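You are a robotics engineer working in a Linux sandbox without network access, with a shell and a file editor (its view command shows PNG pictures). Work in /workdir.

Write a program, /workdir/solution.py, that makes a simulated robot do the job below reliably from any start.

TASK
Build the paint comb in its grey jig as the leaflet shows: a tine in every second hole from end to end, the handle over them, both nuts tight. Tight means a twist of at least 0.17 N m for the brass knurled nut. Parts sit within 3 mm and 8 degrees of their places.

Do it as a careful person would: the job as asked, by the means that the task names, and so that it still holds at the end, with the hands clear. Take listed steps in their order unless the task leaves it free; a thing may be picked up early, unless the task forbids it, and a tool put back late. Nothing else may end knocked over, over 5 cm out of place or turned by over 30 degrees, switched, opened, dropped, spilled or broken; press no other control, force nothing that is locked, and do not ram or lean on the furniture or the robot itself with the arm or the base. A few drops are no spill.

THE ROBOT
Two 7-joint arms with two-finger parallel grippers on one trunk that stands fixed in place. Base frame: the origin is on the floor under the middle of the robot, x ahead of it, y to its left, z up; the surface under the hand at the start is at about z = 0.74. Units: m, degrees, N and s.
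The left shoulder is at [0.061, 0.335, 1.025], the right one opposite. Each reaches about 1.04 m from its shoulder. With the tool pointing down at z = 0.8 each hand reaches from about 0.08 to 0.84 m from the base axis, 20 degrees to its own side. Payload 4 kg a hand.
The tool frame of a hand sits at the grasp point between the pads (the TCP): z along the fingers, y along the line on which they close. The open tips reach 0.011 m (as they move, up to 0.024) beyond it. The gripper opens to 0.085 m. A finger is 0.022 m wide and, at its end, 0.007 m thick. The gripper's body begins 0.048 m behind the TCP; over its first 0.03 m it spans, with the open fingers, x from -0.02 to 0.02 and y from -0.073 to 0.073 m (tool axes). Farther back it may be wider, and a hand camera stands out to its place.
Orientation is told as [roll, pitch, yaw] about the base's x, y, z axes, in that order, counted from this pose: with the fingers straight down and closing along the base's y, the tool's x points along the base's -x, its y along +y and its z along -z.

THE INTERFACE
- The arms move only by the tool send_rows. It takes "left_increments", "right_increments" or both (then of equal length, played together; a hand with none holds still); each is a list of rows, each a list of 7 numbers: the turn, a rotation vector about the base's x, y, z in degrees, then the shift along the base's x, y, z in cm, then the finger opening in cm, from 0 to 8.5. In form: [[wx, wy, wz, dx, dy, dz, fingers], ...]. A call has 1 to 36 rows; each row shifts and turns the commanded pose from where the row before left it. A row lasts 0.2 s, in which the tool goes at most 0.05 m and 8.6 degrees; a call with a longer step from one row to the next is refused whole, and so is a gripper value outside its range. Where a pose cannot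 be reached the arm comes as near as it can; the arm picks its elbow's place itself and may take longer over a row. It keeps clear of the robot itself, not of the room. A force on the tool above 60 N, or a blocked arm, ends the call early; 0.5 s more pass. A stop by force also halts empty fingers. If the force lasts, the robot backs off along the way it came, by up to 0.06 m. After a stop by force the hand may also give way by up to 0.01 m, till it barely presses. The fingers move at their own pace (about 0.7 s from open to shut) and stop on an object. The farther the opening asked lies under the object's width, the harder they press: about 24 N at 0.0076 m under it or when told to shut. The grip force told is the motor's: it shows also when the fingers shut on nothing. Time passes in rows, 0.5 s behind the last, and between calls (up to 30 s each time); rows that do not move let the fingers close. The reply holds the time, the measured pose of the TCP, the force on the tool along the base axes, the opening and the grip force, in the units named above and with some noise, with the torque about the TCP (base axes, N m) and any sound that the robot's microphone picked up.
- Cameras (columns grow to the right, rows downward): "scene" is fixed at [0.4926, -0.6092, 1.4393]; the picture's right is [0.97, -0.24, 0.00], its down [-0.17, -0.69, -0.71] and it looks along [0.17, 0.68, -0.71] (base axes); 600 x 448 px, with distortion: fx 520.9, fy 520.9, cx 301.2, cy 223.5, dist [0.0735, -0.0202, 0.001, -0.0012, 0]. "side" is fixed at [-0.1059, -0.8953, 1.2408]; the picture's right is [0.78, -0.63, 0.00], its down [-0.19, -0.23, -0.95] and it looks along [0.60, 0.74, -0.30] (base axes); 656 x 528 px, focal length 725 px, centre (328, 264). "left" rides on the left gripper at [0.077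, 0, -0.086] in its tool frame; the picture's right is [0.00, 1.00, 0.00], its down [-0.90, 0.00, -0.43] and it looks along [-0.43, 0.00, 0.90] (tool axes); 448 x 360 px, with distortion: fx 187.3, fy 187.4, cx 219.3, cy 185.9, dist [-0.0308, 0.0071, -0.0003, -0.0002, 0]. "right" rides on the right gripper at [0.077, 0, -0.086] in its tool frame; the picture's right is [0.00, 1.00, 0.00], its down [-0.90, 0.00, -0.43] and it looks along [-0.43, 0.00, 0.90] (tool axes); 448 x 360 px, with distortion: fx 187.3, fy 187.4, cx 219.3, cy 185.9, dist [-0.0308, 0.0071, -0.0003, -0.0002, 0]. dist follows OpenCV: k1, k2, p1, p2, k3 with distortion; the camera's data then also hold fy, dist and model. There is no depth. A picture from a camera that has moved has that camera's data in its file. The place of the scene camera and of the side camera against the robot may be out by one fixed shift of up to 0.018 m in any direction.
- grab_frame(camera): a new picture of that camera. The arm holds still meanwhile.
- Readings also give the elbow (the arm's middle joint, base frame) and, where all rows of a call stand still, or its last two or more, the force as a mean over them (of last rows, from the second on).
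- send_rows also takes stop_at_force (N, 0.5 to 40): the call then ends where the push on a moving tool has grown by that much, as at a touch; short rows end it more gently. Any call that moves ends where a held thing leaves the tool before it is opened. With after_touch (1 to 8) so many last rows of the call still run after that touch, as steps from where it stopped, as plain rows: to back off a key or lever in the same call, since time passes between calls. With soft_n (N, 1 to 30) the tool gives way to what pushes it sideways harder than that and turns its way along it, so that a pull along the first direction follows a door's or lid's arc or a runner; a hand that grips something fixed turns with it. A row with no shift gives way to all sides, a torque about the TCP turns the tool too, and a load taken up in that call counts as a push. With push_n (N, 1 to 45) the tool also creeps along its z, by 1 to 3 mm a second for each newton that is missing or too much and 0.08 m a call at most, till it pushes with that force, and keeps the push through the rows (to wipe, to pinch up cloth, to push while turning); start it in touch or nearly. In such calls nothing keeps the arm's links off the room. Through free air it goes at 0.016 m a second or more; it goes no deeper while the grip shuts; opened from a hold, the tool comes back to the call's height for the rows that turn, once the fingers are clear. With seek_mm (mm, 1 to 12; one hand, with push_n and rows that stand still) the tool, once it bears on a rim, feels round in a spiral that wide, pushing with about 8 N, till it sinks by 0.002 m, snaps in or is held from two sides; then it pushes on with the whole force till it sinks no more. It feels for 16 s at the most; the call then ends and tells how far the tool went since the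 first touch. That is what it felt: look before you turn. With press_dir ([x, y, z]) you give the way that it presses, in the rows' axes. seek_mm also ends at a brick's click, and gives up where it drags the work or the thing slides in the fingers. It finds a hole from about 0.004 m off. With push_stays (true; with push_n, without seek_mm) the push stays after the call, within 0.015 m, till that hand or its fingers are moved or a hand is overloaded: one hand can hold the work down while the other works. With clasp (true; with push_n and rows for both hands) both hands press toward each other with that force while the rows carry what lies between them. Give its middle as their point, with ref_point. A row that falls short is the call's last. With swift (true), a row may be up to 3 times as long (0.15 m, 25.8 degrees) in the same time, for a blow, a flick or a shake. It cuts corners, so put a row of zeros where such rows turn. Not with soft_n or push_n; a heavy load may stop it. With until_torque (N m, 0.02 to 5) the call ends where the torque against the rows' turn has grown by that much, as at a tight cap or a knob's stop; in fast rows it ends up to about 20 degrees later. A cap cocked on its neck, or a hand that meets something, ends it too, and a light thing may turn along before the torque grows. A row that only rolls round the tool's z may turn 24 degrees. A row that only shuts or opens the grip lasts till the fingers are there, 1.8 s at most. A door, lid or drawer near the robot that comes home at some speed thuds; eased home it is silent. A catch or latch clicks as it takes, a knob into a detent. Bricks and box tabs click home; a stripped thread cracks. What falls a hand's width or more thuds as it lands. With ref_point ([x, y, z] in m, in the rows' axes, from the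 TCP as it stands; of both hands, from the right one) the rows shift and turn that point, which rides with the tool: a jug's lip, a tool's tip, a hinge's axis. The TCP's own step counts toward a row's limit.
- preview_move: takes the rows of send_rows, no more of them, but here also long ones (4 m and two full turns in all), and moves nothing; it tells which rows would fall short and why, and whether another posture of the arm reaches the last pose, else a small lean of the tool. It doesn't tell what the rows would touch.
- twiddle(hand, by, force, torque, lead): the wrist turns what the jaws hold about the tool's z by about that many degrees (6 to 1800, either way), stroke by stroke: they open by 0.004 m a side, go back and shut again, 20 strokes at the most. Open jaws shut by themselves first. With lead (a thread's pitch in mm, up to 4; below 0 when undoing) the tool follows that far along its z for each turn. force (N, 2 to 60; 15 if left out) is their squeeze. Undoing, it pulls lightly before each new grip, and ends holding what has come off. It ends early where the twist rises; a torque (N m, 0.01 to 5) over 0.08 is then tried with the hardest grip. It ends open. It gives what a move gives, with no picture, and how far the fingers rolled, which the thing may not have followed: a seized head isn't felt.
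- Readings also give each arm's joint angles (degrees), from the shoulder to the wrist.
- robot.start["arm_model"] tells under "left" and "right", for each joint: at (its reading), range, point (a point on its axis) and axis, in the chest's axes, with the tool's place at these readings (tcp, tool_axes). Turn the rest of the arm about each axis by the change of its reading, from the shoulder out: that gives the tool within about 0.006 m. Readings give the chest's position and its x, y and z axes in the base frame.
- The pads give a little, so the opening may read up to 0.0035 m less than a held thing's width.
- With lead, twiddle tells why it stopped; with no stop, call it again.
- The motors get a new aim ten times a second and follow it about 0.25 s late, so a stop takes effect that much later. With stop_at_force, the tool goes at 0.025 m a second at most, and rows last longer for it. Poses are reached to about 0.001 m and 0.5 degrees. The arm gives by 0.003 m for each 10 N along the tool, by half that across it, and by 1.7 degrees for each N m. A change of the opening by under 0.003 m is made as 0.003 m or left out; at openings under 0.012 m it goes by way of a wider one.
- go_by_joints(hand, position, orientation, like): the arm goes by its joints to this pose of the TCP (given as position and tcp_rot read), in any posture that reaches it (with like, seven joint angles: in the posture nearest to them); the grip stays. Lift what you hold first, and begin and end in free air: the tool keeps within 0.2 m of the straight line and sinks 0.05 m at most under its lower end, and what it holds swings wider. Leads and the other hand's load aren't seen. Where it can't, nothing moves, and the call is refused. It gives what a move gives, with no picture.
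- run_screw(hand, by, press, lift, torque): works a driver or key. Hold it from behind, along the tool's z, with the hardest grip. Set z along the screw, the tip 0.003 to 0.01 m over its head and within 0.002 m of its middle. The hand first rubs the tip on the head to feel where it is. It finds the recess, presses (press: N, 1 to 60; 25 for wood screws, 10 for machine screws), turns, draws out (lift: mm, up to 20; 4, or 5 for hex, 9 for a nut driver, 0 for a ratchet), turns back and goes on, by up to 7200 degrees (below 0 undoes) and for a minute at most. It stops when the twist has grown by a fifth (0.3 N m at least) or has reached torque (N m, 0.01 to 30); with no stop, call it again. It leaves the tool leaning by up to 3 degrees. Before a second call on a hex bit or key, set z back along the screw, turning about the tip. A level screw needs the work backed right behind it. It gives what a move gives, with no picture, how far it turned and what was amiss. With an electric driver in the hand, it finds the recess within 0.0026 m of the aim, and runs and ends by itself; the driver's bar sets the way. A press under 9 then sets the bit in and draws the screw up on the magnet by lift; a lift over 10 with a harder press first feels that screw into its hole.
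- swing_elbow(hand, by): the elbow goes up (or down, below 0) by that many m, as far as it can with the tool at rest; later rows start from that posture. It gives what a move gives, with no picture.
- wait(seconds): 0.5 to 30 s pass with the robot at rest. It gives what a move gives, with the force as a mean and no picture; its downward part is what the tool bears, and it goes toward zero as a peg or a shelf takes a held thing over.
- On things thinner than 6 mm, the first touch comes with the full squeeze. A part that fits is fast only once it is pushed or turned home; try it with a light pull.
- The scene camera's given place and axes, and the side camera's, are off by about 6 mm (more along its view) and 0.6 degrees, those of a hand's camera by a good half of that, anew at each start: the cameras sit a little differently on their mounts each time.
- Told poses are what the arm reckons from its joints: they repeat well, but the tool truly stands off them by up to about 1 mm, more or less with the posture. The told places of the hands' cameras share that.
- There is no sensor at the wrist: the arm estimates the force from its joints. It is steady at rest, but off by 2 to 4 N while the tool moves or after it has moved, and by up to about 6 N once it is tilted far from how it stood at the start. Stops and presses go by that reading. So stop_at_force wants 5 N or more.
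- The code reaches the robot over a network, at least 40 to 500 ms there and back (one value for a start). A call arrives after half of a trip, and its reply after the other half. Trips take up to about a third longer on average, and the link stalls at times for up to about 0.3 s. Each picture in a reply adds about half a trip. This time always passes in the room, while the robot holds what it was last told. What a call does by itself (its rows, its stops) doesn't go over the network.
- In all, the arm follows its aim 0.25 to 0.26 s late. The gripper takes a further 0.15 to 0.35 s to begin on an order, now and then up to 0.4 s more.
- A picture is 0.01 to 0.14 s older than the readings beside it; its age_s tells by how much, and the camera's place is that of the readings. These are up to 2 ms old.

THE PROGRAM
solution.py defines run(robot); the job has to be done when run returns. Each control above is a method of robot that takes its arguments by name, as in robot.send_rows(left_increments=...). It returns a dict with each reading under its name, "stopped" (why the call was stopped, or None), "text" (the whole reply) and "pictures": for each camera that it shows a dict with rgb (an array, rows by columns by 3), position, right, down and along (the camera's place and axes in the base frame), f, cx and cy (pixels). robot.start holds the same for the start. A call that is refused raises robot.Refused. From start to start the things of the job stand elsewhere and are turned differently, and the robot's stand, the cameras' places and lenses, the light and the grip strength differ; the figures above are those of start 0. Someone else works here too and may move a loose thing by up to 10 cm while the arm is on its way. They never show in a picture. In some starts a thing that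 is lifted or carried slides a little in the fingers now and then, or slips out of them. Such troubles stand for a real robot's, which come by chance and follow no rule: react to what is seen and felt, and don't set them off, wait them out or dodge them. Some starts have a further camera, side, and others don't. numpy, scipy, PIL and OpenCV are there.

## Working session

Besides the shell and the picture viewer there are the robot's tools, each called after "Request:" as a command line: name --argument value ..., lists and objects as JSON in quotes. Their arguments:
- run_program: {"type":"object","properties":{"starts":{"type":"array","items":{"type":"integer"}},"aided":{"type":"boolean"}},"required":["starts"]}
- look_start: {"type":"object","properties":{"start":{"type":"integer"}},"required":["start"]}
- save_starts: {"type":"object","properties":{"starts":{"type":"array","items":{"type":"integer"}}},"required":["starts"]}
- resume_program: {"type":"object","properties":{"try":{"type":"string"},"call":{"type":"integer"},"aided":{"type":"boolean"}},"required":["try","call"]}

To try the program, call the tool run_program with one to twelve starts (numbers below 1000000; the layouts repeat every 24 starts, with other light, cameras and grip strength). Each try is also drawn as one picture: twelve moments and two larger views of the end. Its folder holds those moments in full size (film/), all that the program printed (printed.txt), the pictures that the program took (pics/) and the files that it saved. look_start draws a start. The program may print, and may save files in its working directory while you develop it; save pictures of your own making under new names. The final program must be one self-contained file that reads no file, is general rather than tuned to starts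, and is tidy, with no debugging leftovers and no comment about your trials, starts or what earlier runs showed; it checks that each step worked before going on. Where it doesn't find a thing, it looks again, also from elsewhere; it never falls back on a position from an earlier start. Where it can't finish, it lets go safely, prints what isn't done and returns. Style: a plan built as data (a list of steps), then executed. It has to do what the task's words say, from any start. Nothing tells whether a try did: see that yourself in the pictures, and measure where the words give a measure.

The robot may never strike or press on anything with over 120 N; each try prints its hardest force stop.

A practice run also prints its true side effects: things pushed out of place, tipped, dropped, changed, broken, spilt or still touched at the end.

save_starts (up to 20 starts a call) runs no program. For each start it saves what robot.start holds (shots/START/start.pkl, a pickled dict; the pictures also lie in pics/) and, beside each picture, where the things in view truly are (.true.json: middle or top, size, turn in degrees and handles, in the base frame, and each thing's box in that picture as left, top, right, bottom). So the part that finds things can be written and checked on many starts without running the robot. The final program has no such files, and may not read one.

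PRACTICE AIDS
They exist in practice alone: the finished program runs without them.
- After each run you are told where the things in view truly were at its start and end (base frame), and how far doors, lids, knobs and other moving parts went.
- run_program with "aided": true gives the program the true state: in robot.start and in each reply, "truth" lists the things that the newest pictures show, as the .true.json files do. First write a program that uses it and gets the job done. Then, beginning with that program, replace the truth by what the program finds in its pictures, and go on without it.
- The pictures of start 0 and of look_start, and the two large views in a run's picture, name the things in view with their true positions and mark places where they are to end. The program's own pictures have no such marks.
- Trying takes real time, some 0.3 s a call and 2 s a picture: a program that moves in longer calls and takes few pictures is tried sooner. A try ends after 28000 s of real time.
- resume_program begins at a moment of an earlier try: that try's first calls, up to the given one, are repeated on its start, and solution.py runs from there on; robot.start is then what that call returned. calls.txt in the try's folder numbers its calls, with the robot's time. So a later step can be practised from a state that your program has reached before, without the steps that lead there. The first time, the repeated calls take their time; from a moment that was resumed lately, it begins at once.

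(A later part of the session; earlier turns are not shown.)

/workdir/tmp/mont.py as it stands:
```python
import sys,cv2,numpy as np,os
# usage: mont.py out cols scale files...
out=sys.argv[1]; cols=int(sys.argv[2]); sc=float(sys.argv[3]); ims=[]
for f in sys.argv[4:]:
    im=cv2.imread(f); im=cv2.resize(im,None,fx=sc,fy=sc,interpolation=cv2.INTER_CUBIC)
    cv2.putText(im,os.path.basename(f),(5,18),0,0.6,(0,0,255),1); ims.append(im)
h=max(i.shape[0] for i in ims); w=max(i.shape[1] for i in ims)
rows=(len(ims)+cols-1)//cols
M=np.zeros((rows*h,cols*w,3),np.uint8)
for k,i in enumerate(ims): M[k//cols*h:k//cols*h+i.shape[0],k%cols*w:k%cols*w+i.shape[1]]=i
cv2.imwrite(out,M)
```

View /workdir/tmp/a.png

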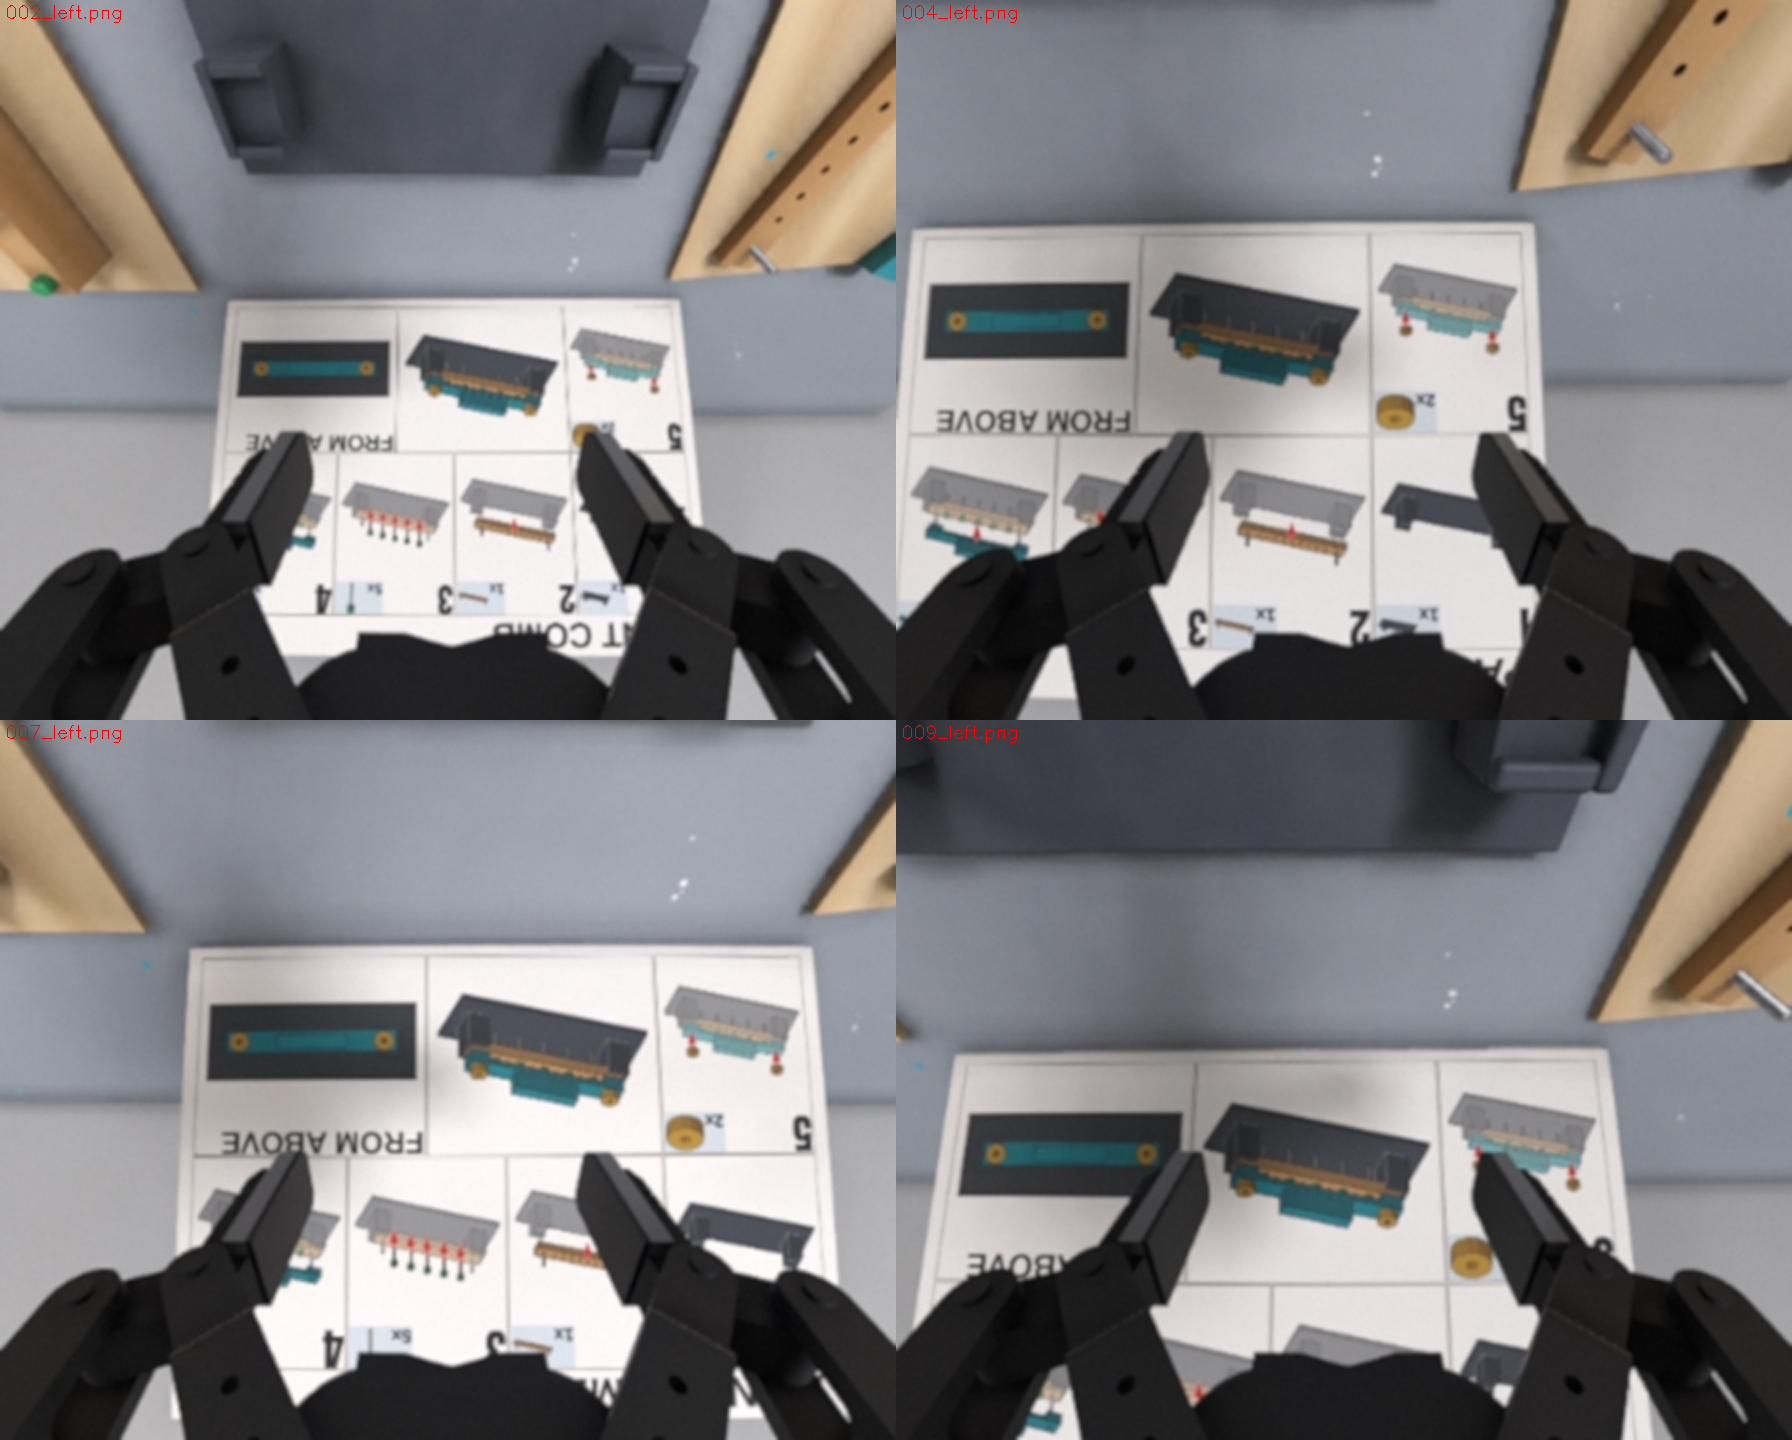

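```bash
cd /workdir; P=runs/003_start2/pics; python3 tmp/mont.py tmp/a.png 2 2 $P/013_left.png $P/015_left.png $P/020_left.png $P/022_left.png;  python3 tmp/mont.py tmp/b.png 3 1.5 $P/026_left.png $P/029_left.png $P/031_left.png $P/035_left.png $P/038_left.png $P/040_left.png; python3 tmp/mont.py tmp/c.png 3 1.5 $P/04[4-9]_right.png $P/05*_right.png
```

```text
(no output)
```

View /workdir/tmp/a.png

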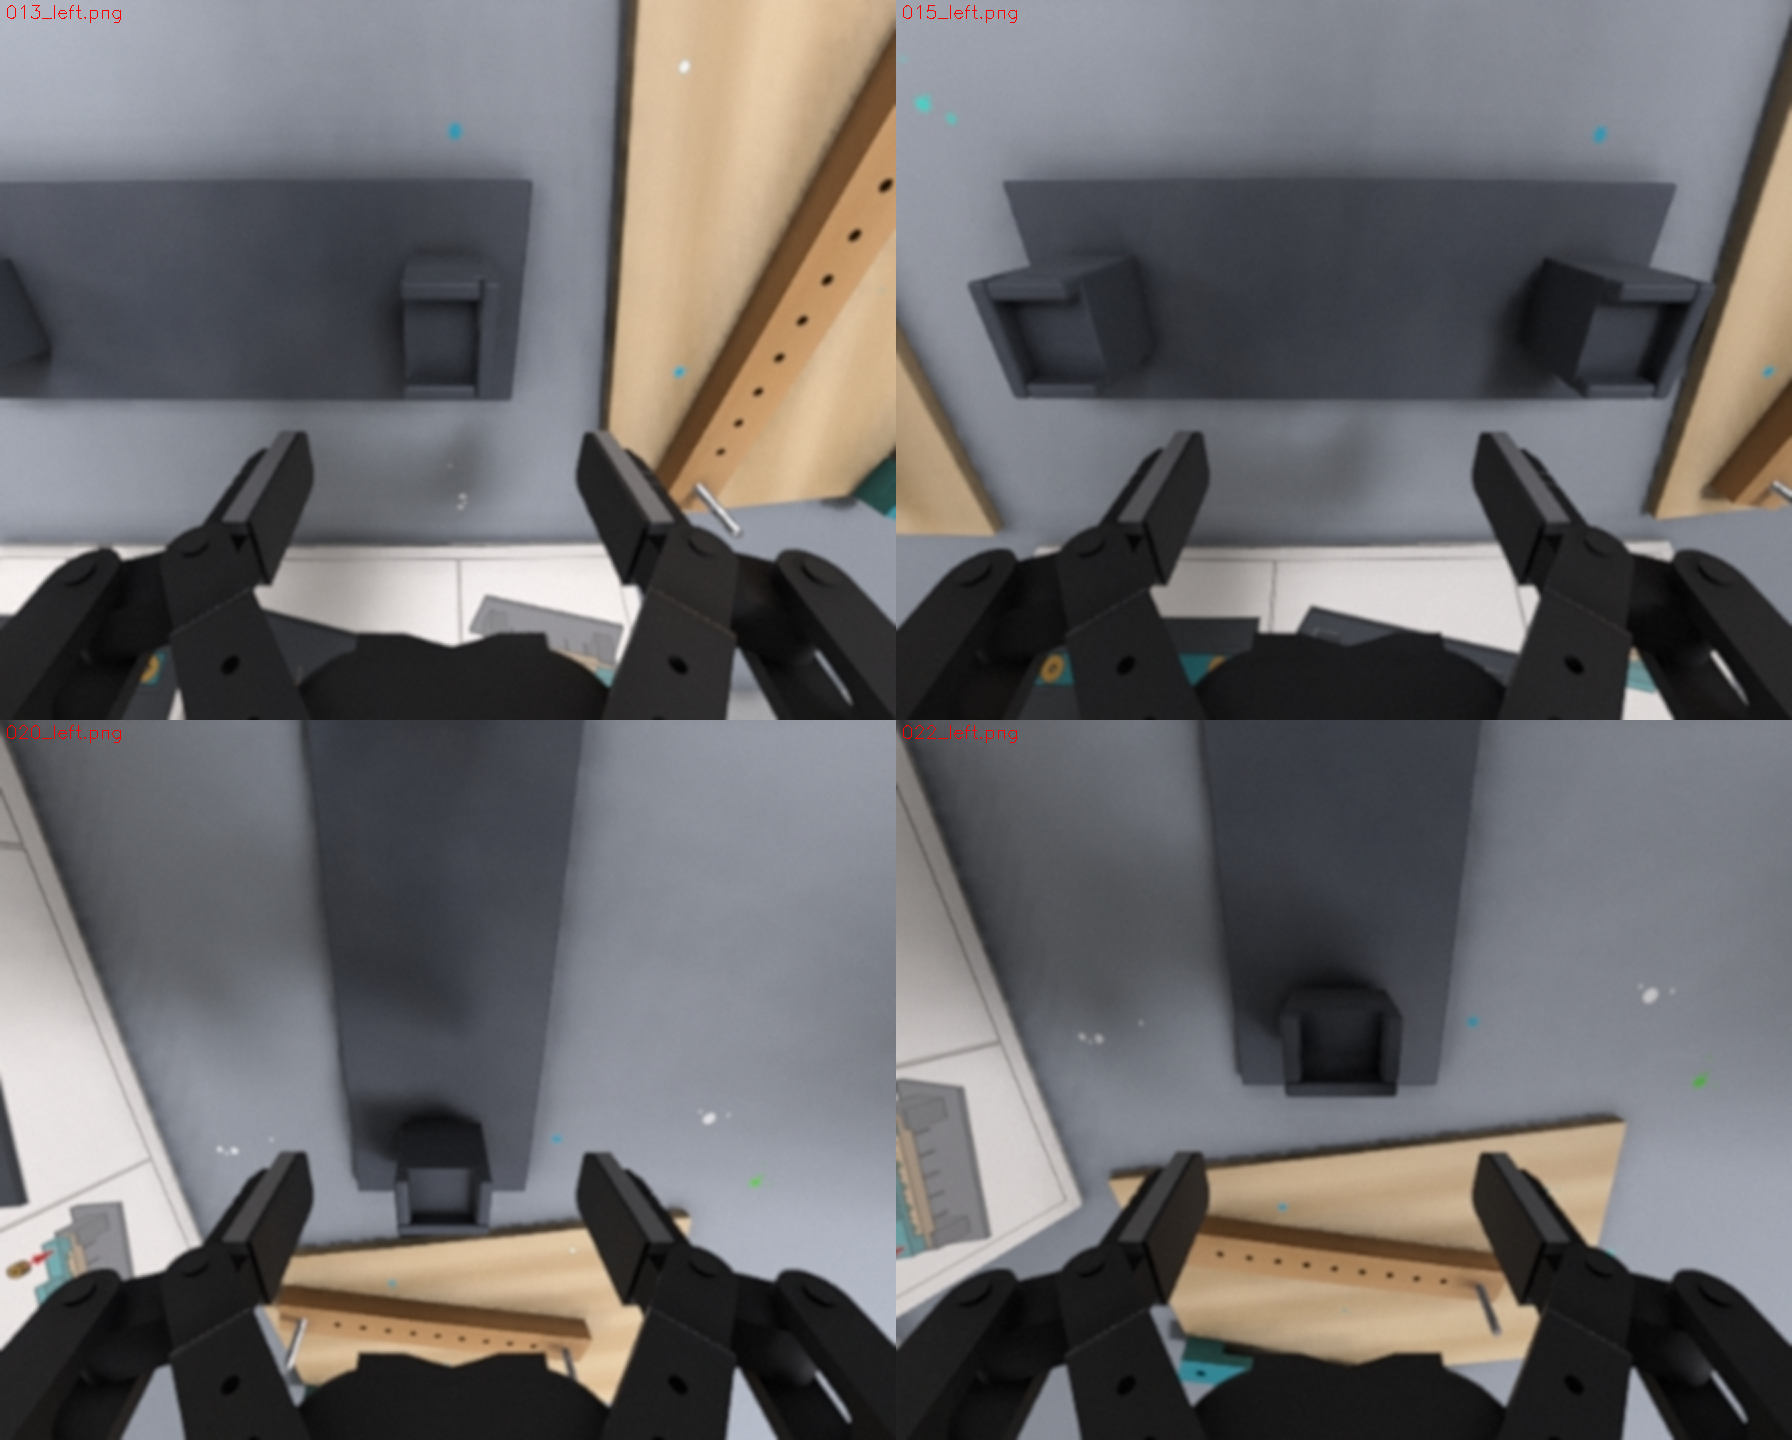

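View /workdir/tmp/b.png

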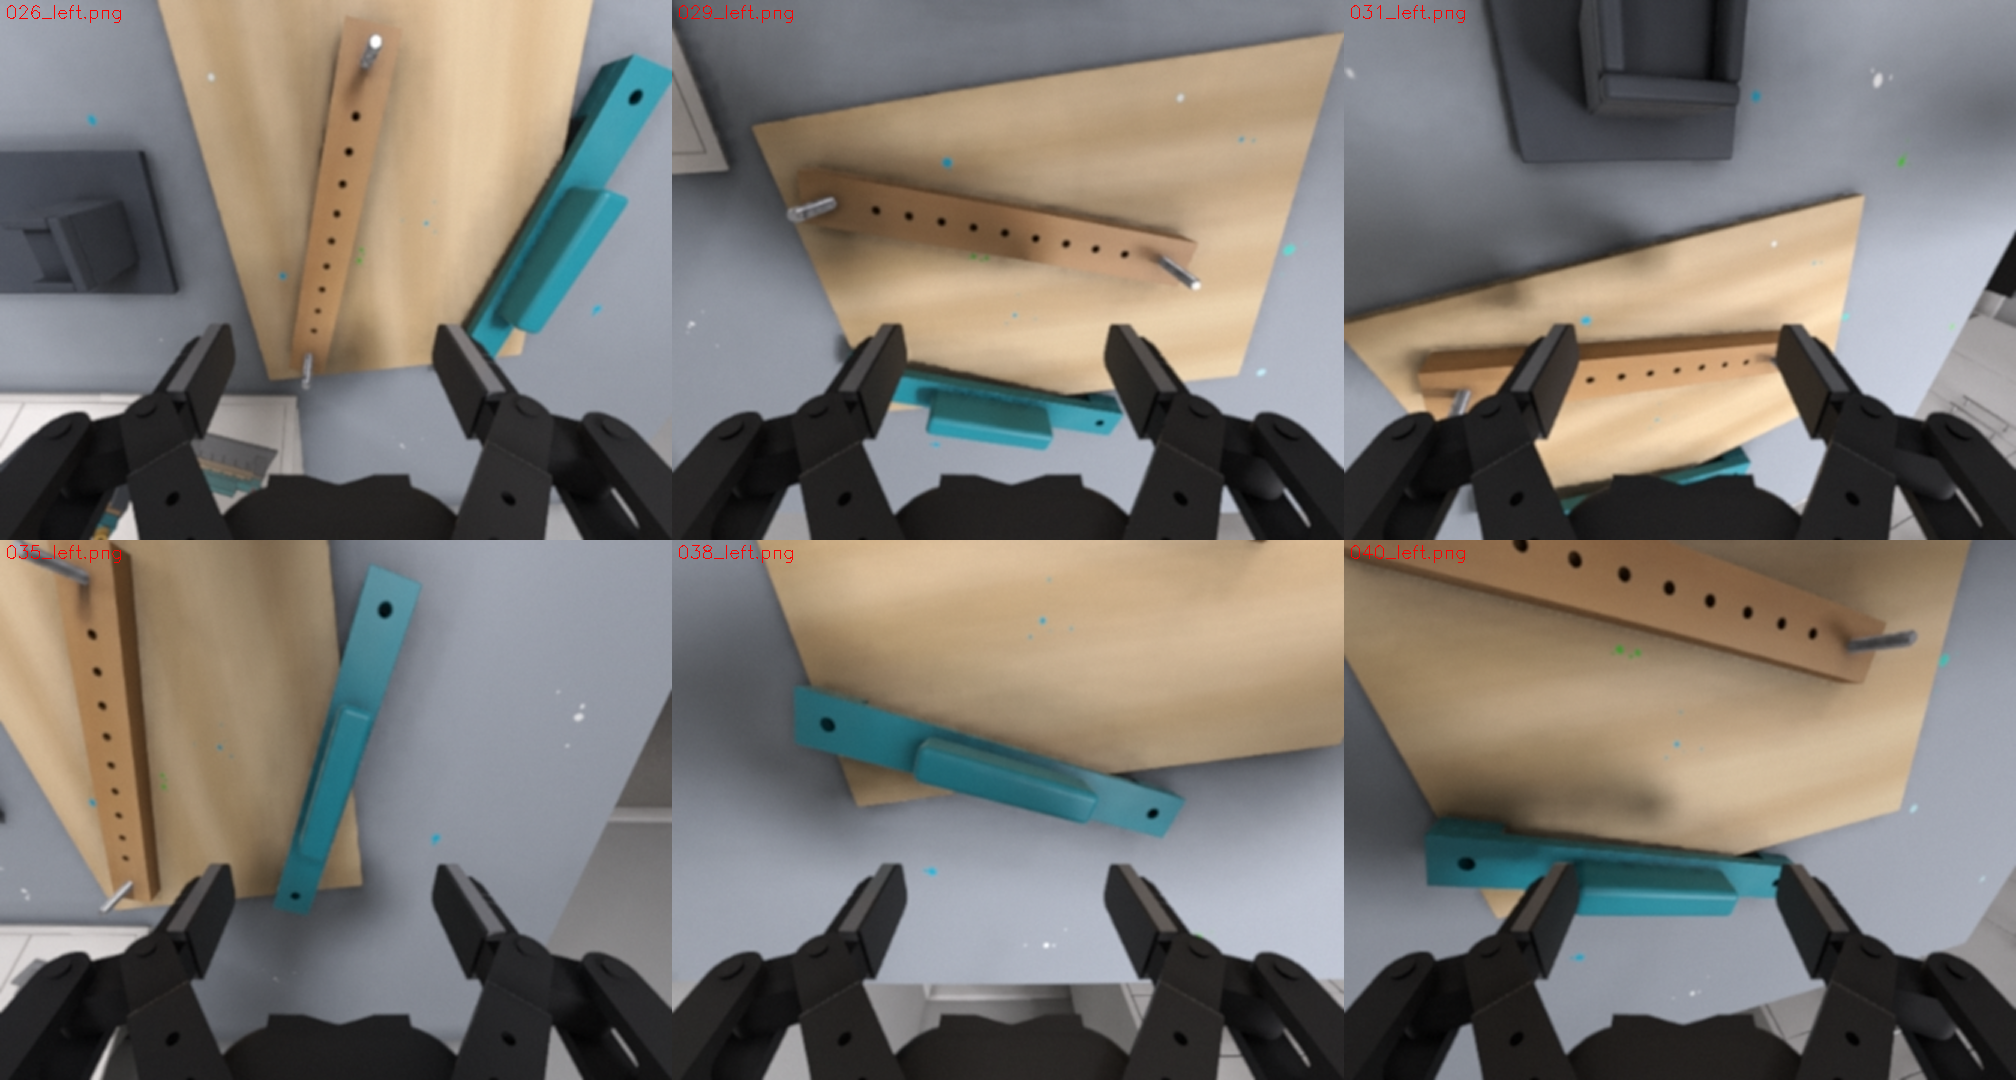

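View /workdir/tmp/c.png

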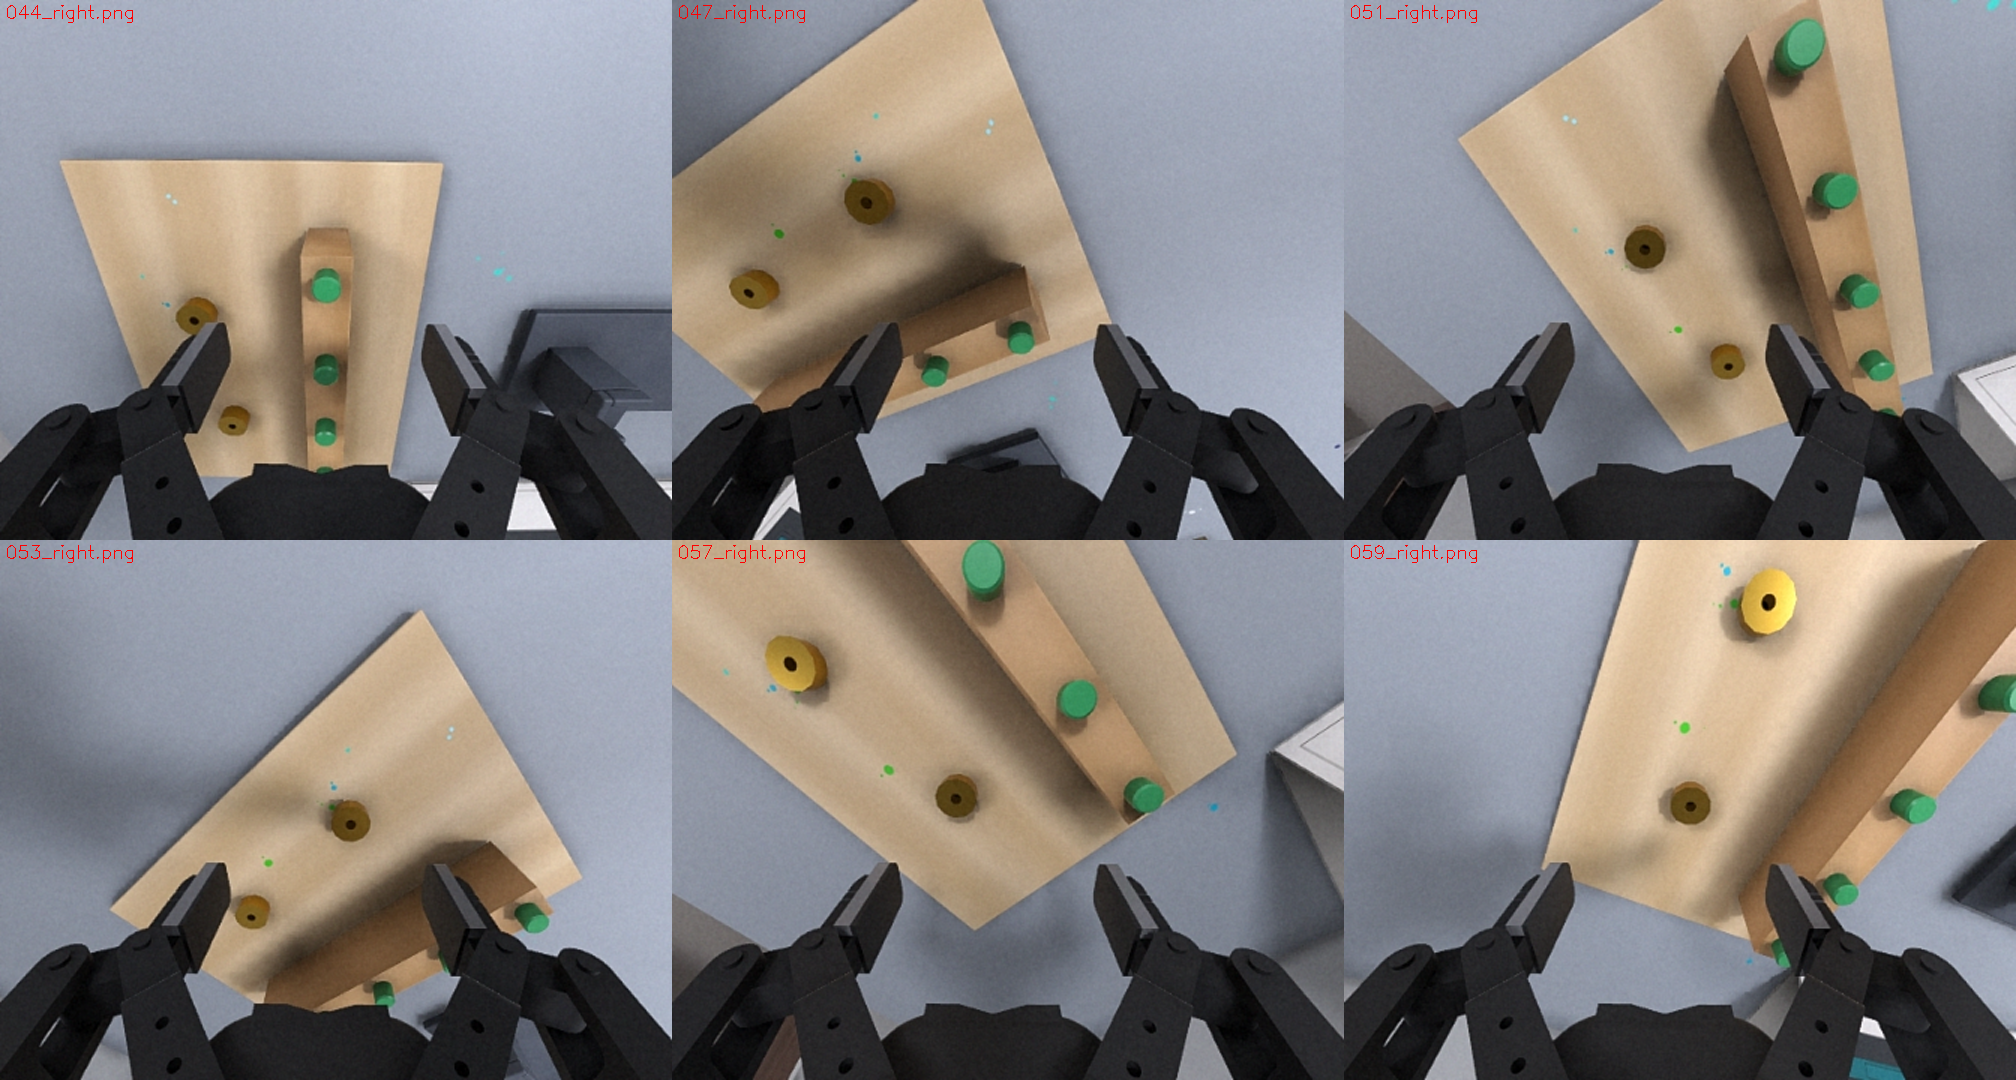

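```bash
cd /workdir; cat > tmp/truth.py <<'E'
import pickle, json, numpy as np
def layout(s):
    s%=24
    T={}
    for c in ('scene','left','right','side'):
        try: L=json.load(open(f'/workdir/shots/{s}/pics/000_{c}.true.json'))['things']
        except FileNotFoundError: continue
        for t in L: T[(t['name'],tuple(t['centre']))]=t
    o={}
    for t in T.values(): o.setdefault({'grey comb jig':'jig','drilled comb bar':'bar','green-headed tine':'tine','teal comb handle':'handle','brass knurled nut':'nut','comb tine board':'tboard','comb bar board':'bboard','comb leaflet':'leaflet'}[t['name']],[]).append(t)
    return o
E
cat > tmp/reach.py <<'E'
import pickle,numpy as np,cv2
from truth import layout
d=pickle.load(open('/workdir/shots/0/start.pkl','rb'))
for h in('left','right'):
    m=d['arm_model'][h]; P=np.array(m['point']); print(np.linalg.norm(P[3]-P[1]),np.linalg.norm(P[5]-P[3]),np.linalg.norm(P[5]-m['tcp']))
S={'l':np.array([.06,.33,1.025]),'r':np.array([.06,-.33,1.025])}
def tilt(h,p,L=0.72):
    v=np.array(p)-S[h]; r=np.hypot(*v[:2])
    for t in range(0,70):
        a=np.radians(t); l=.3095+.018
        if np.hypot(r-l*np.sin(a),v[2]+l*np.cos(a))<L: return t
    return 99
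for s in range(24):
    o=layout(s); j=o['jig'][0]; c=np.array(j['centre'][:2]); u=np.array([np.cos(np.radians(j['yaw'])),np.sin(np.radians(j['yaw']))])
    if u[1]<0: u=-u
    hs=[(*(c+u*k*.032),.86) for k in range(-2,3)]; st=[(*(c+u*k*.095),.84) for k in(-1,1)]
    ts=sorted([(*t['centre'][:2],.86) for t in o['tine']])
    ns=[(*t['centre'][:2],.76) for t in o['nut']]
    dd=pickle.load(open(f'/workdir/shots/{s}/start.pkl','rb'))
    sh=[np.percentile(np.abs(cv2.Sobel(dd['pictures'][h]['rgb'][200:,:,1].astype(float),-1,1,0)),99.5) for h in('left','right')]
    print(s,'holesL',[tilt('l',p) for p in hs],'R',[tilt('r',p) for p in hs],'tinesL',[tilt('l',p) for p in ts],'R',[tilt('r',p) for p in ts],'studL',[tilt('l',p) for p in st],'R',[tilt('r',p) for p in st],'nutL',[tilt('l',p) for p in ns],'R',[tilt('r',p) for p in ns],'jigL',tilt('l',(*c,.85)),np.round(sh))
E
cd tmp; python3 reach.py
```

```text
0.42079132595622737 0.3144379271016777 0.30950008077543373
0.4208388171259871 0.31444258617432846 0.30950008077543373
0 holesL [0, 0, 0, 0, 0] R [0, 0, 0, 1, 4] tinesL [0, 6, 12, 19, 26] R [0, 0, 0, 0, 0] studL [0, 0] R [0, 7] nutL [14, 23] R [0, 0] jigL 0 [442. 571.]
1 holesL [0, 0, 0, 0, 0] R [8, 11, 14, 18, 21] tinesL [0, 2, 8, 15, 23] R [0, 0, 0, 1, 9] studL [0, 0] R [4, 25] nutL [6, 7] R [0, 0] jigL 0 [564. 337.]
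2 holesL [0, 0, 0, 0, 0] R [8, 11, 14, 18, 21] tinesL [0, 6, 13, 20, 27] R [0, 0, 0, 0, 8] studL [0, 0] R [4, 25] nutL [14, 27] R [0, 0] jigL 0 [347. 453.]
3 holesL [0, 0, 0, 0, 0] R [0, 0, 0, 1, 6] tinesL [0, 2, 8, 15, 22] R [0, 0, 0, 0, 0] studL [0, 2] R [0, 10] nutL [0, 20] R [0, 0] jigL 0 [430. 360.]
4 holesL [5, 3, 1, 0, 0] R [11, 14, 16, 20, 23] tinesL [9, 16, 24, 31, 40] R [0, 0, 0, 5, 13] studL [7, 0] R [8, 25] nutL [24, 40] R [0, 0] jigL 1 [523. 342.]
5 holesL [5, 0, 0, 0, 0] R [12, 8, 5, 1, 0] tinesL [0, 3, 10, 17, 24] R [0, 0, 0, 1, 9] studL [9, 0] R [16, 0] nutL [10, 13] R [0, 3] jigL 0 [573. 368.]
6 holesL [0, 0, 0, 0, 0] R [0, 0, 0, 6, 11] tinesL [0, 2, 8, 15, 22] R [0, 0, 0, 0, 0] studL [0, 0] R [0, 16] nutL [0, 23] R [0, 0] jigL 0 [409. 406.]
7 holesL [5, 3, 1, 0, 0] R [11, 14, 16, 20, 23] tinesL [7, 14, 22, 30, 38] R [0, 0, 0, 5, 13] studL [7, 0] R [8, 25] nutL [18, 35] R [0, 0] jigL 1 [377. 426.]
8 holesL [0, 0, 0, 0, 0] R [6, 11, 16, 22, 27] tinesL [0, 0, 7, 14, 22] R [0, 0, 0, 2, 10] studL [0, 4] R [0, 32] nutL [3, 18] R [0, 0] jigL 0 [338. 314.]
9 holesL [0, 0, 0, 0, 0] R [18, 22, 26, 30, 34] tinesL [0, 0, 1, 8, 16] R [0, 0, 0, 8, 15] studL [0, 0] R [14, 38] nutL [0, 14] R [0, 0] jigL 0 [469. 436.]
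10 holesL [0, 0, 0, 0, 5] R [0, 2, 6, 11, 16] tinesL [0, 0, 5, 12, 20] R [0, 0, 0, 1, 9] studL [0, 9] R [0, 20] nutL [5, 15] R [0, 0] jigL 0 [417. 314.]
11 holesL [0, 0, 0, 0, 0] R [3, 6, 9, 13, 16] tinesL [3, 9, 16, 22, 29] R [0, 0, 0, 0, 5] studL [0, 0] R [0, 19] nutL [12, 13] R [0, 0] jigL 0 [429. 373.]
12 holesL [0, 0, 0, 0, 0] R [0, 0, 2, 6, 9] tinesL [0, 2, 8, 15, 22] R [0, 0, 0, 0, 0] studL [0, 0] R [0, 12] nutL [0, 8] R [0, 0] jigL 0 [372. 495.]
13 holesL [0, 0, 0, 0, 0] R [0, 0, 0, 1, 4] tinesL [0, 7, 13, 20, 26] R [0, 0, 0, 0, 0] studL [0, 0] R [0, 7] nutL [15, 22] R [0, 0] jigL 0 [422. 402.]
14 holesL [0, 0, 0, 0, 0] R [8, 11, 14, 18, 21] tinesL [0, 4, 11, 18, 26] R [0, 0, 0, 0, 7] studL [0, 0] R [4, 25] nutL [0, 25] R [0, 0] jigL 0 [375. 410.]
15 holesL [0, 0, 0, 0, 0] R [8, 11, 14, 18, 21] tinesL [0, 0, 7, 14, 21] R [0, 0, 0, 1, 9] studL [0, 0] R [4, 25] nutL [8, 21] R [0, 0] jigL 0 [468. 335.]
16 holesL [0, 0, 0, 0, 0] R [1, 4, 8, 11, 15] tinesL [0, 1, 8, 14, 21] R [0, 0, 0, 0, 0] studL [0, 0] R [0, 18] nutL [3, 19] R [0, 0] jigL 0 [473. 465.]
17 holesL [0, 0, 0, 0, 0] R [12, 16, 19, 24, 28] tinesL [0, 0, 1, 8, 15] R [0, 0, 0, 0, 8] studL [0, 0] R [8, 31] nutL [1, 15] R [0, 0] jigL 0 [418. 366.]
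18 holesL [2, 0, 0, 0, 0] R [0, 2, 5, 8, 11] tinesL [4, 11, 17, 24, 31] R [0, 0, 0, 0, 5] studL [3, 0] R [0, 13] nutL [19, 25] R [0, 0] jigL 0 [472. 366.]
19 holesL [0, 0, 0, 0, 0] R [6, 10, 13, 17, 21] tinesL [0, 0, 0, 5, 12] R [0, 0, 0, 0, 4] studL [0, 0] R [2, 25] nutL [0, 0] R [0, 0] jigL 0 [397. 401.]
20 holesL [0, 0, 0, 0, 0] R [13, 16, 20, 24, 27] tinesL [0, 0, 7, 14, 21] R [0, 0, 0, 1, 10] studL [0, 0] R [9, 31] nutL [7, 21] R [0, 0] jigL 0 [391. 459.]
21 holesL [0, 0, 0, 0, 0] R [1, 4, 8, 11, 15] tinesL [0, 0, 1, 9, 16] R [0, 0, 0, 0, 2] studL [0, 0] R [0, 18] nutL [0, 13] R [0, 0] jigL 0 [318. 441.]
22 holesL [0, 0, 0, 0, 0] R [23, 19, 16, 13, 10] tinesL [0, 0, 3, 11, 19] R [0, 0, 0, 4, 12] studL [5, 0] R [26, 6] nutL [2, 17] R [0, 0] jigL 0 [462. 413.]
23 holesL [2, 0, 0, 0, 0] R [15, 18, 21, 25, 28] tinesL [6, 13, 20, 28, 36] R [0, 0, 0, 8, 16] studL [3, 0] R [12, 31] nutL [20, 35] R [0, 1] jigL 0 [436. 410.]
```

```bash
cd /workdir; mkdir -p dev; cat > dev/lab.py <<'E'
import numpy as np, pickle, time
from scipy.spatial.transform import Rotation as Rot
R0=np.diag([-1.,1,-1])
def tool(yaw,lean=0,roll=0): return Rot.from_euler('xyz',[roll,-lean,yaw],degrees=True).as_matrix()@R0
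class Arm:
    def __init__(s,lab,h):
        s.lab=lab; s.h=h; s.g=min(8.5,100*lab.last[h+'_grip_width']); r=lab.last[h+'_tcp_rot']
        y=r[2]
        if h=='left' and y<-60: y+=360
        if h=='right' and y>60: y-=360
        s.yaw=y
    @property
    def p(s): return np.array(s.lab.last[s.h+'_position'])
    @property
    def ang(s):
        r=s.lab.last[s.h+'_tcp_rot']
        s.yaw+=(r[2]-s.yaw+180)%360-180
        return np.array([s.yaw,-r[1],r[0]])
    def send(s,rows,say=True,**kw):
        r=s.lab.last=s.lab.r.send_rows(**{s.h+'_increments':[[float(x) for x in q] for q in rows]},**kw)
        if say: s.say()
        return r
    def say(s,tag=''):
        r=s.lab.last;h=s.h
        extra=[l for l in r['text'].split('\n') if not l.startswith(('left','right','chest','t:'))]
        print(tag,h[0],r['t'],r[h+'_position'],r[h+'_tcp_rot'],'F',r.get(h+'_mean force',r[h+'_ft_force']),'T',r[h+'_torque'],'w',r[h+'_grip_width'],r[h+'_grasp_force'],'j4,7',r[h+'_joint angles'][3],r[h+'_joint angles'][6],r['stopped'] or '',extra or '')
    def go(s,p,yaw=None,lean=0,roll=0,g=None,step=0.035,fine=False,say=False,**kw):
        if g is not None: s.g=g
        p=np.array(p,float)
        for it in range(4 if fine else 1):
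            a0=s.ang; a1=np.array([a0[0] if yaw is None else yaw,lean,roll],float); d=p-s.p
            if it and np.abs(d).max()<0.00016 and np.abs(a1-a0).max()<0.16: break
            n=int(max(1,np.ceil(np.linalg.norm(d)/step),np.ceil(np.abs(a1-a0).sum()/8)))
            Rs=[tool(*(a0+(a1-a0)*k/n)) for k in range(n+1)]
            rows=[[*Rot.from_matrix(Rs[k+1]@Rs[k].T).as_rotvec(degrees=True),*(d*100/n),s.g] for k in range(n)]+[[0]*6+[s.g]]*2
            for k in range(0,len(rows),36):
                s.yaw=a0[0]+(a1[0]-a0[0])*min(1,(k+36)/n)
                r=s.send(rows[k:k+36],say=False,**kw)
        if say or r['stopped'] or np.linalg.norm(p-s.p)>0.002: s.say('go %s it%d'%(np.round(p,4),it))
        return r
    def by(s,d,n=1,**kw):
        return s.send([[0,0,0,*(np.array(d)*100/n),s.g]]*n+[[0]*6+[s.g]]*(0 if 'stop_at_force' in kw else 2),**kw)
    def grip(s,g):
        s.g=g; return s.send([[0]*6+[g]]*3)
    def look(s,tag='',cam=None):
        r=s.lab.r.grab_frame(camera=cam or s.h)
        s.lab.log.append(dict(tag=tag,cam=cam or s.h,reply=r)); s.lab.last=r
        return r
class Lab:
    def __init__(s,robot):
        s.r=robot; s.last=robot.start; s.log=[]; s.L=Arm(s,'left'); s.R=Arm(s,'right')
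    def truth(s,n,r=None): return [t for t in (r or s.r.start)['truth'] if t['name'].endswith(n)]
    def save(s): pickle.dump(s.log,open('log.pkl','wb'))
def run(robot):
    lab=Lab(robot)
    try: exp(lab,lab.L,lab.R)
    finally: lab.save()
E
cat > dev/e2.py <<'E'
def U(y): return np.array([np.cos(np.radians(y)),np.sin(np.radians(y)),0])
def exp(lab,L,R):
    jig=np.array(lab.truth('jig')[0]['centre']); bar=lab.truth('bar')[0]; han=lab.truth('handle')[0]
    c=np.array(bar['centre'])
    L.go([0.42,0.3,0.9],20)
    for g in (8.5,6,4,2.5,1.3,0):
        L.grip(g); L.look('fingers')
    L.grip(8.5)
    for yaw,lean,z in [(10,0,.83),(50,0,.83),(90,0,.83),(135,0,.83),(180,0,.83),(225,0,.83),(270,0,.83),(270,-20,.83),(180,-20,.88),(90,-20,.83),(90,25,.82),(10,25,.83),(45,0,.9)]:
        p=np.array([c[0],c[1],z])+U(yaw)*(0.02 if lean>=0 else 0.0)
        L.go(p,yaw,lean); L.look('bar')
    c=np.array(han['centre'])
    for yaw,lean,z in [(20,0,.84),(90,0,.83),(180,0,.84),(270,0,.83),(90,25,.83)]:
        L.go(np.array([c[0],c[1],z])+U(yaw)*0.02,yaw,lean); L.look('handle')
    L.go([0.6,0.3,0.9],90)
    for yaw,lean,dx,dy in [(0,0,0.01,0.095),(0,0,0.04,0.095),(0,0,0.06,0.095),(90,0,0,0.10),(90,0,0,0.15),(90,0,0,0.18),(180,0,-0.04,0.095),(270,0,0,0.05),(270,0,0,0.09),(0,15,0,0.05),(0,0,0.03,0)]:
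        L.go([jig[0]+dx,jig[1]+dy,0.825],yaw,lean); L.look('jig')
    L.go([0.6,0.2,0.9],0)
    t=sorted([t['centre'] for t in lab.truth('tine')])[0]
    for yaw,lean in [(-20,0),(20,0),(90,0),(0,20)]:
        L.go(np.array([t[0],t[1],0.84])+U(yaw)*.01,yaw,lean); L.look('tine')
    L.go([t[0],t[1],0.85],0,0,g=3,fine=True,say=True); L.look('tine')
    L.go([t[0],t[1],0.823],0,0,g=3,fine=True,say=True); L.look('tine')
    L.grip(0.5); L.look('tineheld')
    L.by([0,0,0.065],6); L.look('tineheld')
    L.go([0.45,0.0,0.9],0); L.look('tineheld')
    R.go([0.43,-0.15,0.86],-0+40,10); R.look('tineside')
    R.go([0.45,-0.3,0.95],0)
E
cat dev/lab.py dev/e2.py > solution.py
```

```text
(no output)
```

Request:
run_program --starts '[1]' --aided true

```text
start 1: the program crashed; ended at 20 s after 16 calls; force stops 0; side effects: none; picture: runs/004_start1/film.png
truly, at the start (base frame, m): grey comb jig middle [0.678, 0.15, 0.77], turned -90.0 degrees; drilled comb bar middle [0.661, 0.422, 0.772], turned -13.0 degrees; green-headed tine middle [0.572, -0.101, 0.78], turned -89.0 degrees; green-headed tine middle [0.622, -0.1, 0.78], turned -89.0 degrees; green-headed tine middle [0.672, -0.098, 0.78], turned -89.0 degrees; green-headed tine middle [0.722, -0.097, 0.78], turned -89.0 degrees; green-headed tine middle [0.772, -0.096, 0.78], turned -89.0 degrees; teal comb handle middle [0.615, 0.569, 0.771], turned -176.0 degrees; brass knurled nut middle [0.616, -0.17, 0.754], turned -24.0 degrees; brass knurled nut middle [0.709, -0.06, 0.754], turned 59.0 degrees; comb tine board middle [0.673, -0.143, 0.769], turned -89.0 degrees
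truly, at the end (base frame, m): grey comb jig middle [0.678, 0.15, 0.77], turned -90.0 degrees; drilled comb bar middle [0.661, 0.422, 0.772], turned -13.0 degrees; green-headed tine middle [0.572, -0.101, 0.78], turned -89.0 degrees; green-headed tine middle [0.622, -0.1, 0.78], turned -89.0 degrees; green-headed tine middle [0.672, -0.098, 0.78], turned -89.0 degrees; green-headed tine middle [0.722, -0.097, 0.78], turned -89.0 degrees; green-headed tine middle [0.772, -0.096, 0.78], turned -89.0 degrees; teal comb handle middle [0.615, 0.569, 0.771], turned -176.0 degrees; brass knurled nut middle [0.616, -0.17, 0.754], turned -24.0 degrees; brass knurled nut middle [0.709, -0.06, 0.754], turned 59.0 degrees; comb bar board middle [0.622, 0.475, 0.744], turned -78.0 degrees; comb leaflet middle [0.941, 0.171, 0.873], turned -90.0 degrees; comb tine board middle [0.673, -0.143, 0.769], turned -89.0 degrees
 l 3.8 [0.4198, 0.2999, 0.9005] [0.1, 0.0, 20.1] F [-0.91, 1.03, 0.03] T [-0.3, -0.19, 0.05] w 0.0853 0.1 j4,7 113.8 135.4  
 l 5.8 [0.4198, 0.2999, 0.9005] [0.1, 0.0, 20.1] F [-0.88, 1.03, 0.03] T [-0.3, -0.18, 0.05] w 0.0605 0.1 j4,7 113.8 135.4  
 l 8.0 [0.4198, 0.2999, 0.9004] [0.1, 0.0, 20.1] F [-0.9, 1.02, 0.07] T [-0.29, -0.18, 0.05] w 0.0403 0.1 j4,7 113.8 135.4  
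 l 10.0 [0.4198, 0.2999, 0.9004] [0.1, 0.0, 20.1] F [-0.92, 1.03, 0.05] T [-0.29, -0.21, 0.06] w 0.0252 0.1 j4,7 113.8 135.4  
 l 12.0 [0.4198, 0.2999, 0.9004] [0.1, 0.0, 20.1] F [-0.93, 1.04, 0.04] T [-0.3, -0.19, 0.05] w 0.0133 0.0 j4,7 113.8 135.4  
 l 14.0 [0.4198, 0.2999, 0.9004] [0.1, 0.0, 20.1] F [-0.94, 1.01, 0.07] T [-0.29, -0.2, 0.05] w 0.0 27.4 j4,7 113.8 135.4  
 l 16.6 [0.4198, 0.2999, 0.9004] [0.1, 0.0, 20.1] F [-0.94, 0.99, 0.06] T [-0.3, -0.2, 0.05] w 0.0853 0.1 j4,7 113.8 135.4  
Traceback (most recent call last):
  File "solution.py", line 56, in run
    try: exp(lab,lab.L,lab.R)
         ~~~^^^^^^^^^^^^^^^^^
  File "solution.py", line 68, in exp
    L.go(p,yaw,lean); L.look('bar')
    ~~~~^^^^^^^^^^^^
  File "solution.py", line 31, in go
    a0=s.ang; a1=np.array([a0[0] if yaw is None else yaw,lean,roll],float); d=p-s.p
       ^^^^^
  File "solution.py", line 16, in ang
    r=s.lab.last[s.h+'_tcp_rot']
      ~~~~~~~~~~^^^^^^^^^^^^^^^^
KeyError: 'left_tcp_rot'
```

```bash
cd /workdir; python3 - <<'E'
s=open('dev/lab.py').read()
s=s.replace("s.lab.log.append(dict(tag=tag,cam=cam or s.h,reply=r)); s.lab.last=r","s.lab.log.append(dict(tag=tag,cam=cam or s.h,reply=r,last=s.lab.last))")
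open('dev/lab.py','w').write(s)
import pickle
l=pickle.load(open('runs/004_start1/log.pkl','rb')); print(l[0]['reply'].keys())
E
cat dev/lab.py dev/e2.py > solution.py
```

```text
dict_keys(['stopped', 'text', 'taken', 'truth', 'pictures'])
```

Request:
run_program --starts '[1]' --aided true

```text
start 1: the program ran to its end; ended at 151 s after 102 calls; force stops 0; side effects: cb tine0 is still touched; picture: runs/005_start1/film.png
truly, at the start (base frame, m): grey comb jig middle [0.678, 0.15, 0.77], turned -90.0 degrees; drilled comb bar middle [0.661, 0.422, 0.772], turned -13.0 degrees; green-headed tine middle [0.572, -0.101, 0.78], turned -89.0 degrees; green-headed tine middle [0.622, -0.1, 0.78], turned -89.0 degrees; green-headed tine middle [0.672, -0.098, 0.78], turned -89.0 degrees; green-headed tine middle [0.722, -0.097, 0.78], turned -89.0 degrees; green-headed tine middle [0.772, -0.096, 0.78], turned -89.0 degrees; teal comb handle middle [0.615, 0.569, 0.771], turned -176.0 degrees; brass knurled nut middle [0.616, -0.17, 0.754], turned -24.0 degrees; brass knurled nut middle [0.709, -0.06, 0.754], turned 59.0 degrees; comb tine board middle [0.673, -0.143, 0.769], turned -89.0 degrees
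truly, at the end (base frame, m): grey comb jig middle [0.678, 0.15, 0.77], turned -90.0 degrees; drilled comb bar middle [0.661, 0.422, 0.772], turned -13.0 degrees; green-headed tine middle [0.45, 0.0, 0.857], turned -88.0 degrees; green-headed tine middle [0.622, -0.1, 0.78], turned -89.0 degrees; green-headed tine middle [0.672, -0.099, 0.78], turned -89.0 degrees; green-headed tine middle [0.722, -0.097, 0.78], turned -89.0 degrees; green-headed tine middle [0.772, -0.096, 0.78], turned -89.0 degrees; teal comb handle middle [0.615, 0.569, 0.771], turned -176.0 degrees; brass knurled nut middle [0.617, -0.17, 0.754], turned -24.0 degrees; brass knurled nut middle [0.709, -0.06, 0.754], turned 59.0 degrees; comb tine board middle [0.673, -0.144, 0.769], turned -89.0 degrees
 l 3.7 [0.4191, 0.2999, 0.8999] [0.0, -0.1, 19.9] F [-0.95, 1.17, -0.26] T [-0.29, -0.24, 0.1] w 0.0853 0.1 j4,7 114.1 135.5  
 l 5.7 [0.419, 0.2999, 0.8999] [0.0, -0.1, 19.9] F [-0.92, 1.16, -0.26] T [-0.3, -0.23, 0.12] w 0.0605 0.1 j4,7 114.1 135.5  
 l 7.9 [0.4191, 0.2999, 0.8999] [0.0, -0.1, 19.9] F [-0.94, 1.16, -0.23] T [-0.3, -0.24, 0.12] w 0.0403 0.0 j4,7 114.1 135.5  
 l 9.9 [0.419, 0.2999, 0.8999] [0.0, -0.1, 19.9] F [-0.96, 1.17, -0.24] T [-0.3, -0.24, 0.12] w 0.0252 0.0 j4,7 114.1 135.5  
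 l 11.9 [0.419, 0.2999, 0.8999] [0.0, -0.1, 19.9] F [-0.97, 1.17, -0.26] T [-0.29, -0.25, 0.12] w 0.0133 0.1 j4,7 114.1 135.5  
 l 13.9 [0.4191, 0.2999, 0.8999] [0.0, -0.1, 19.9] F [-0.98, 1.15, -0.22] T [-0.3, -0.23, 0.11] w 0.0 27.1 j4,7 114.1 135.5  
 l 16.5 [0.4191, 0.2999, 0.8999] [0.0, -0.1, 19.9] F [-0.98, 1.13, -0.24] T [-0.29, -0.24, 0.11] w 0.0853 0.0 j4,7 114.1 135.5  
go [ 0.572 -0.101  0.85 ] it3 l 132.7 [0.5723, -0.1007, 0.8504] [-0.4, -0.3, 0.4] F [-0.08, 2.24, 0.43] T [-0.43, -0.01, -0.13] w 0.0302 0.0 j4,7 44.0 125.3  
go [ 0.572 -0.101  0.823] it3 l 138.2 [0.5719, -0.1015, 0.8234] [-0.1, 0.0, -0.2] F [-0.65, 1.14, 0.55] T [-0.2, -0.14, -0.08] w 0.0302 0.1 j4,7 45.2 125.3  
 l 140.4 [0.572, -0.1013, 0.8233] [-0.1, 0.0, -0.2] F [-1.08, 1.04, 0.04] T [-0.06, -0.18, -0.06] w 0.013 29.7 j4,7 45.2 125.3  
 l 143.0 [0.572, -0.1016, 0.8882] [-0.1, 0.0, -0.2] F [-0.84, 1.31, 0.12] T [-0.33, -0.21, -0.09] w 0.013 29.7 j4,7 39.3 127.4
```

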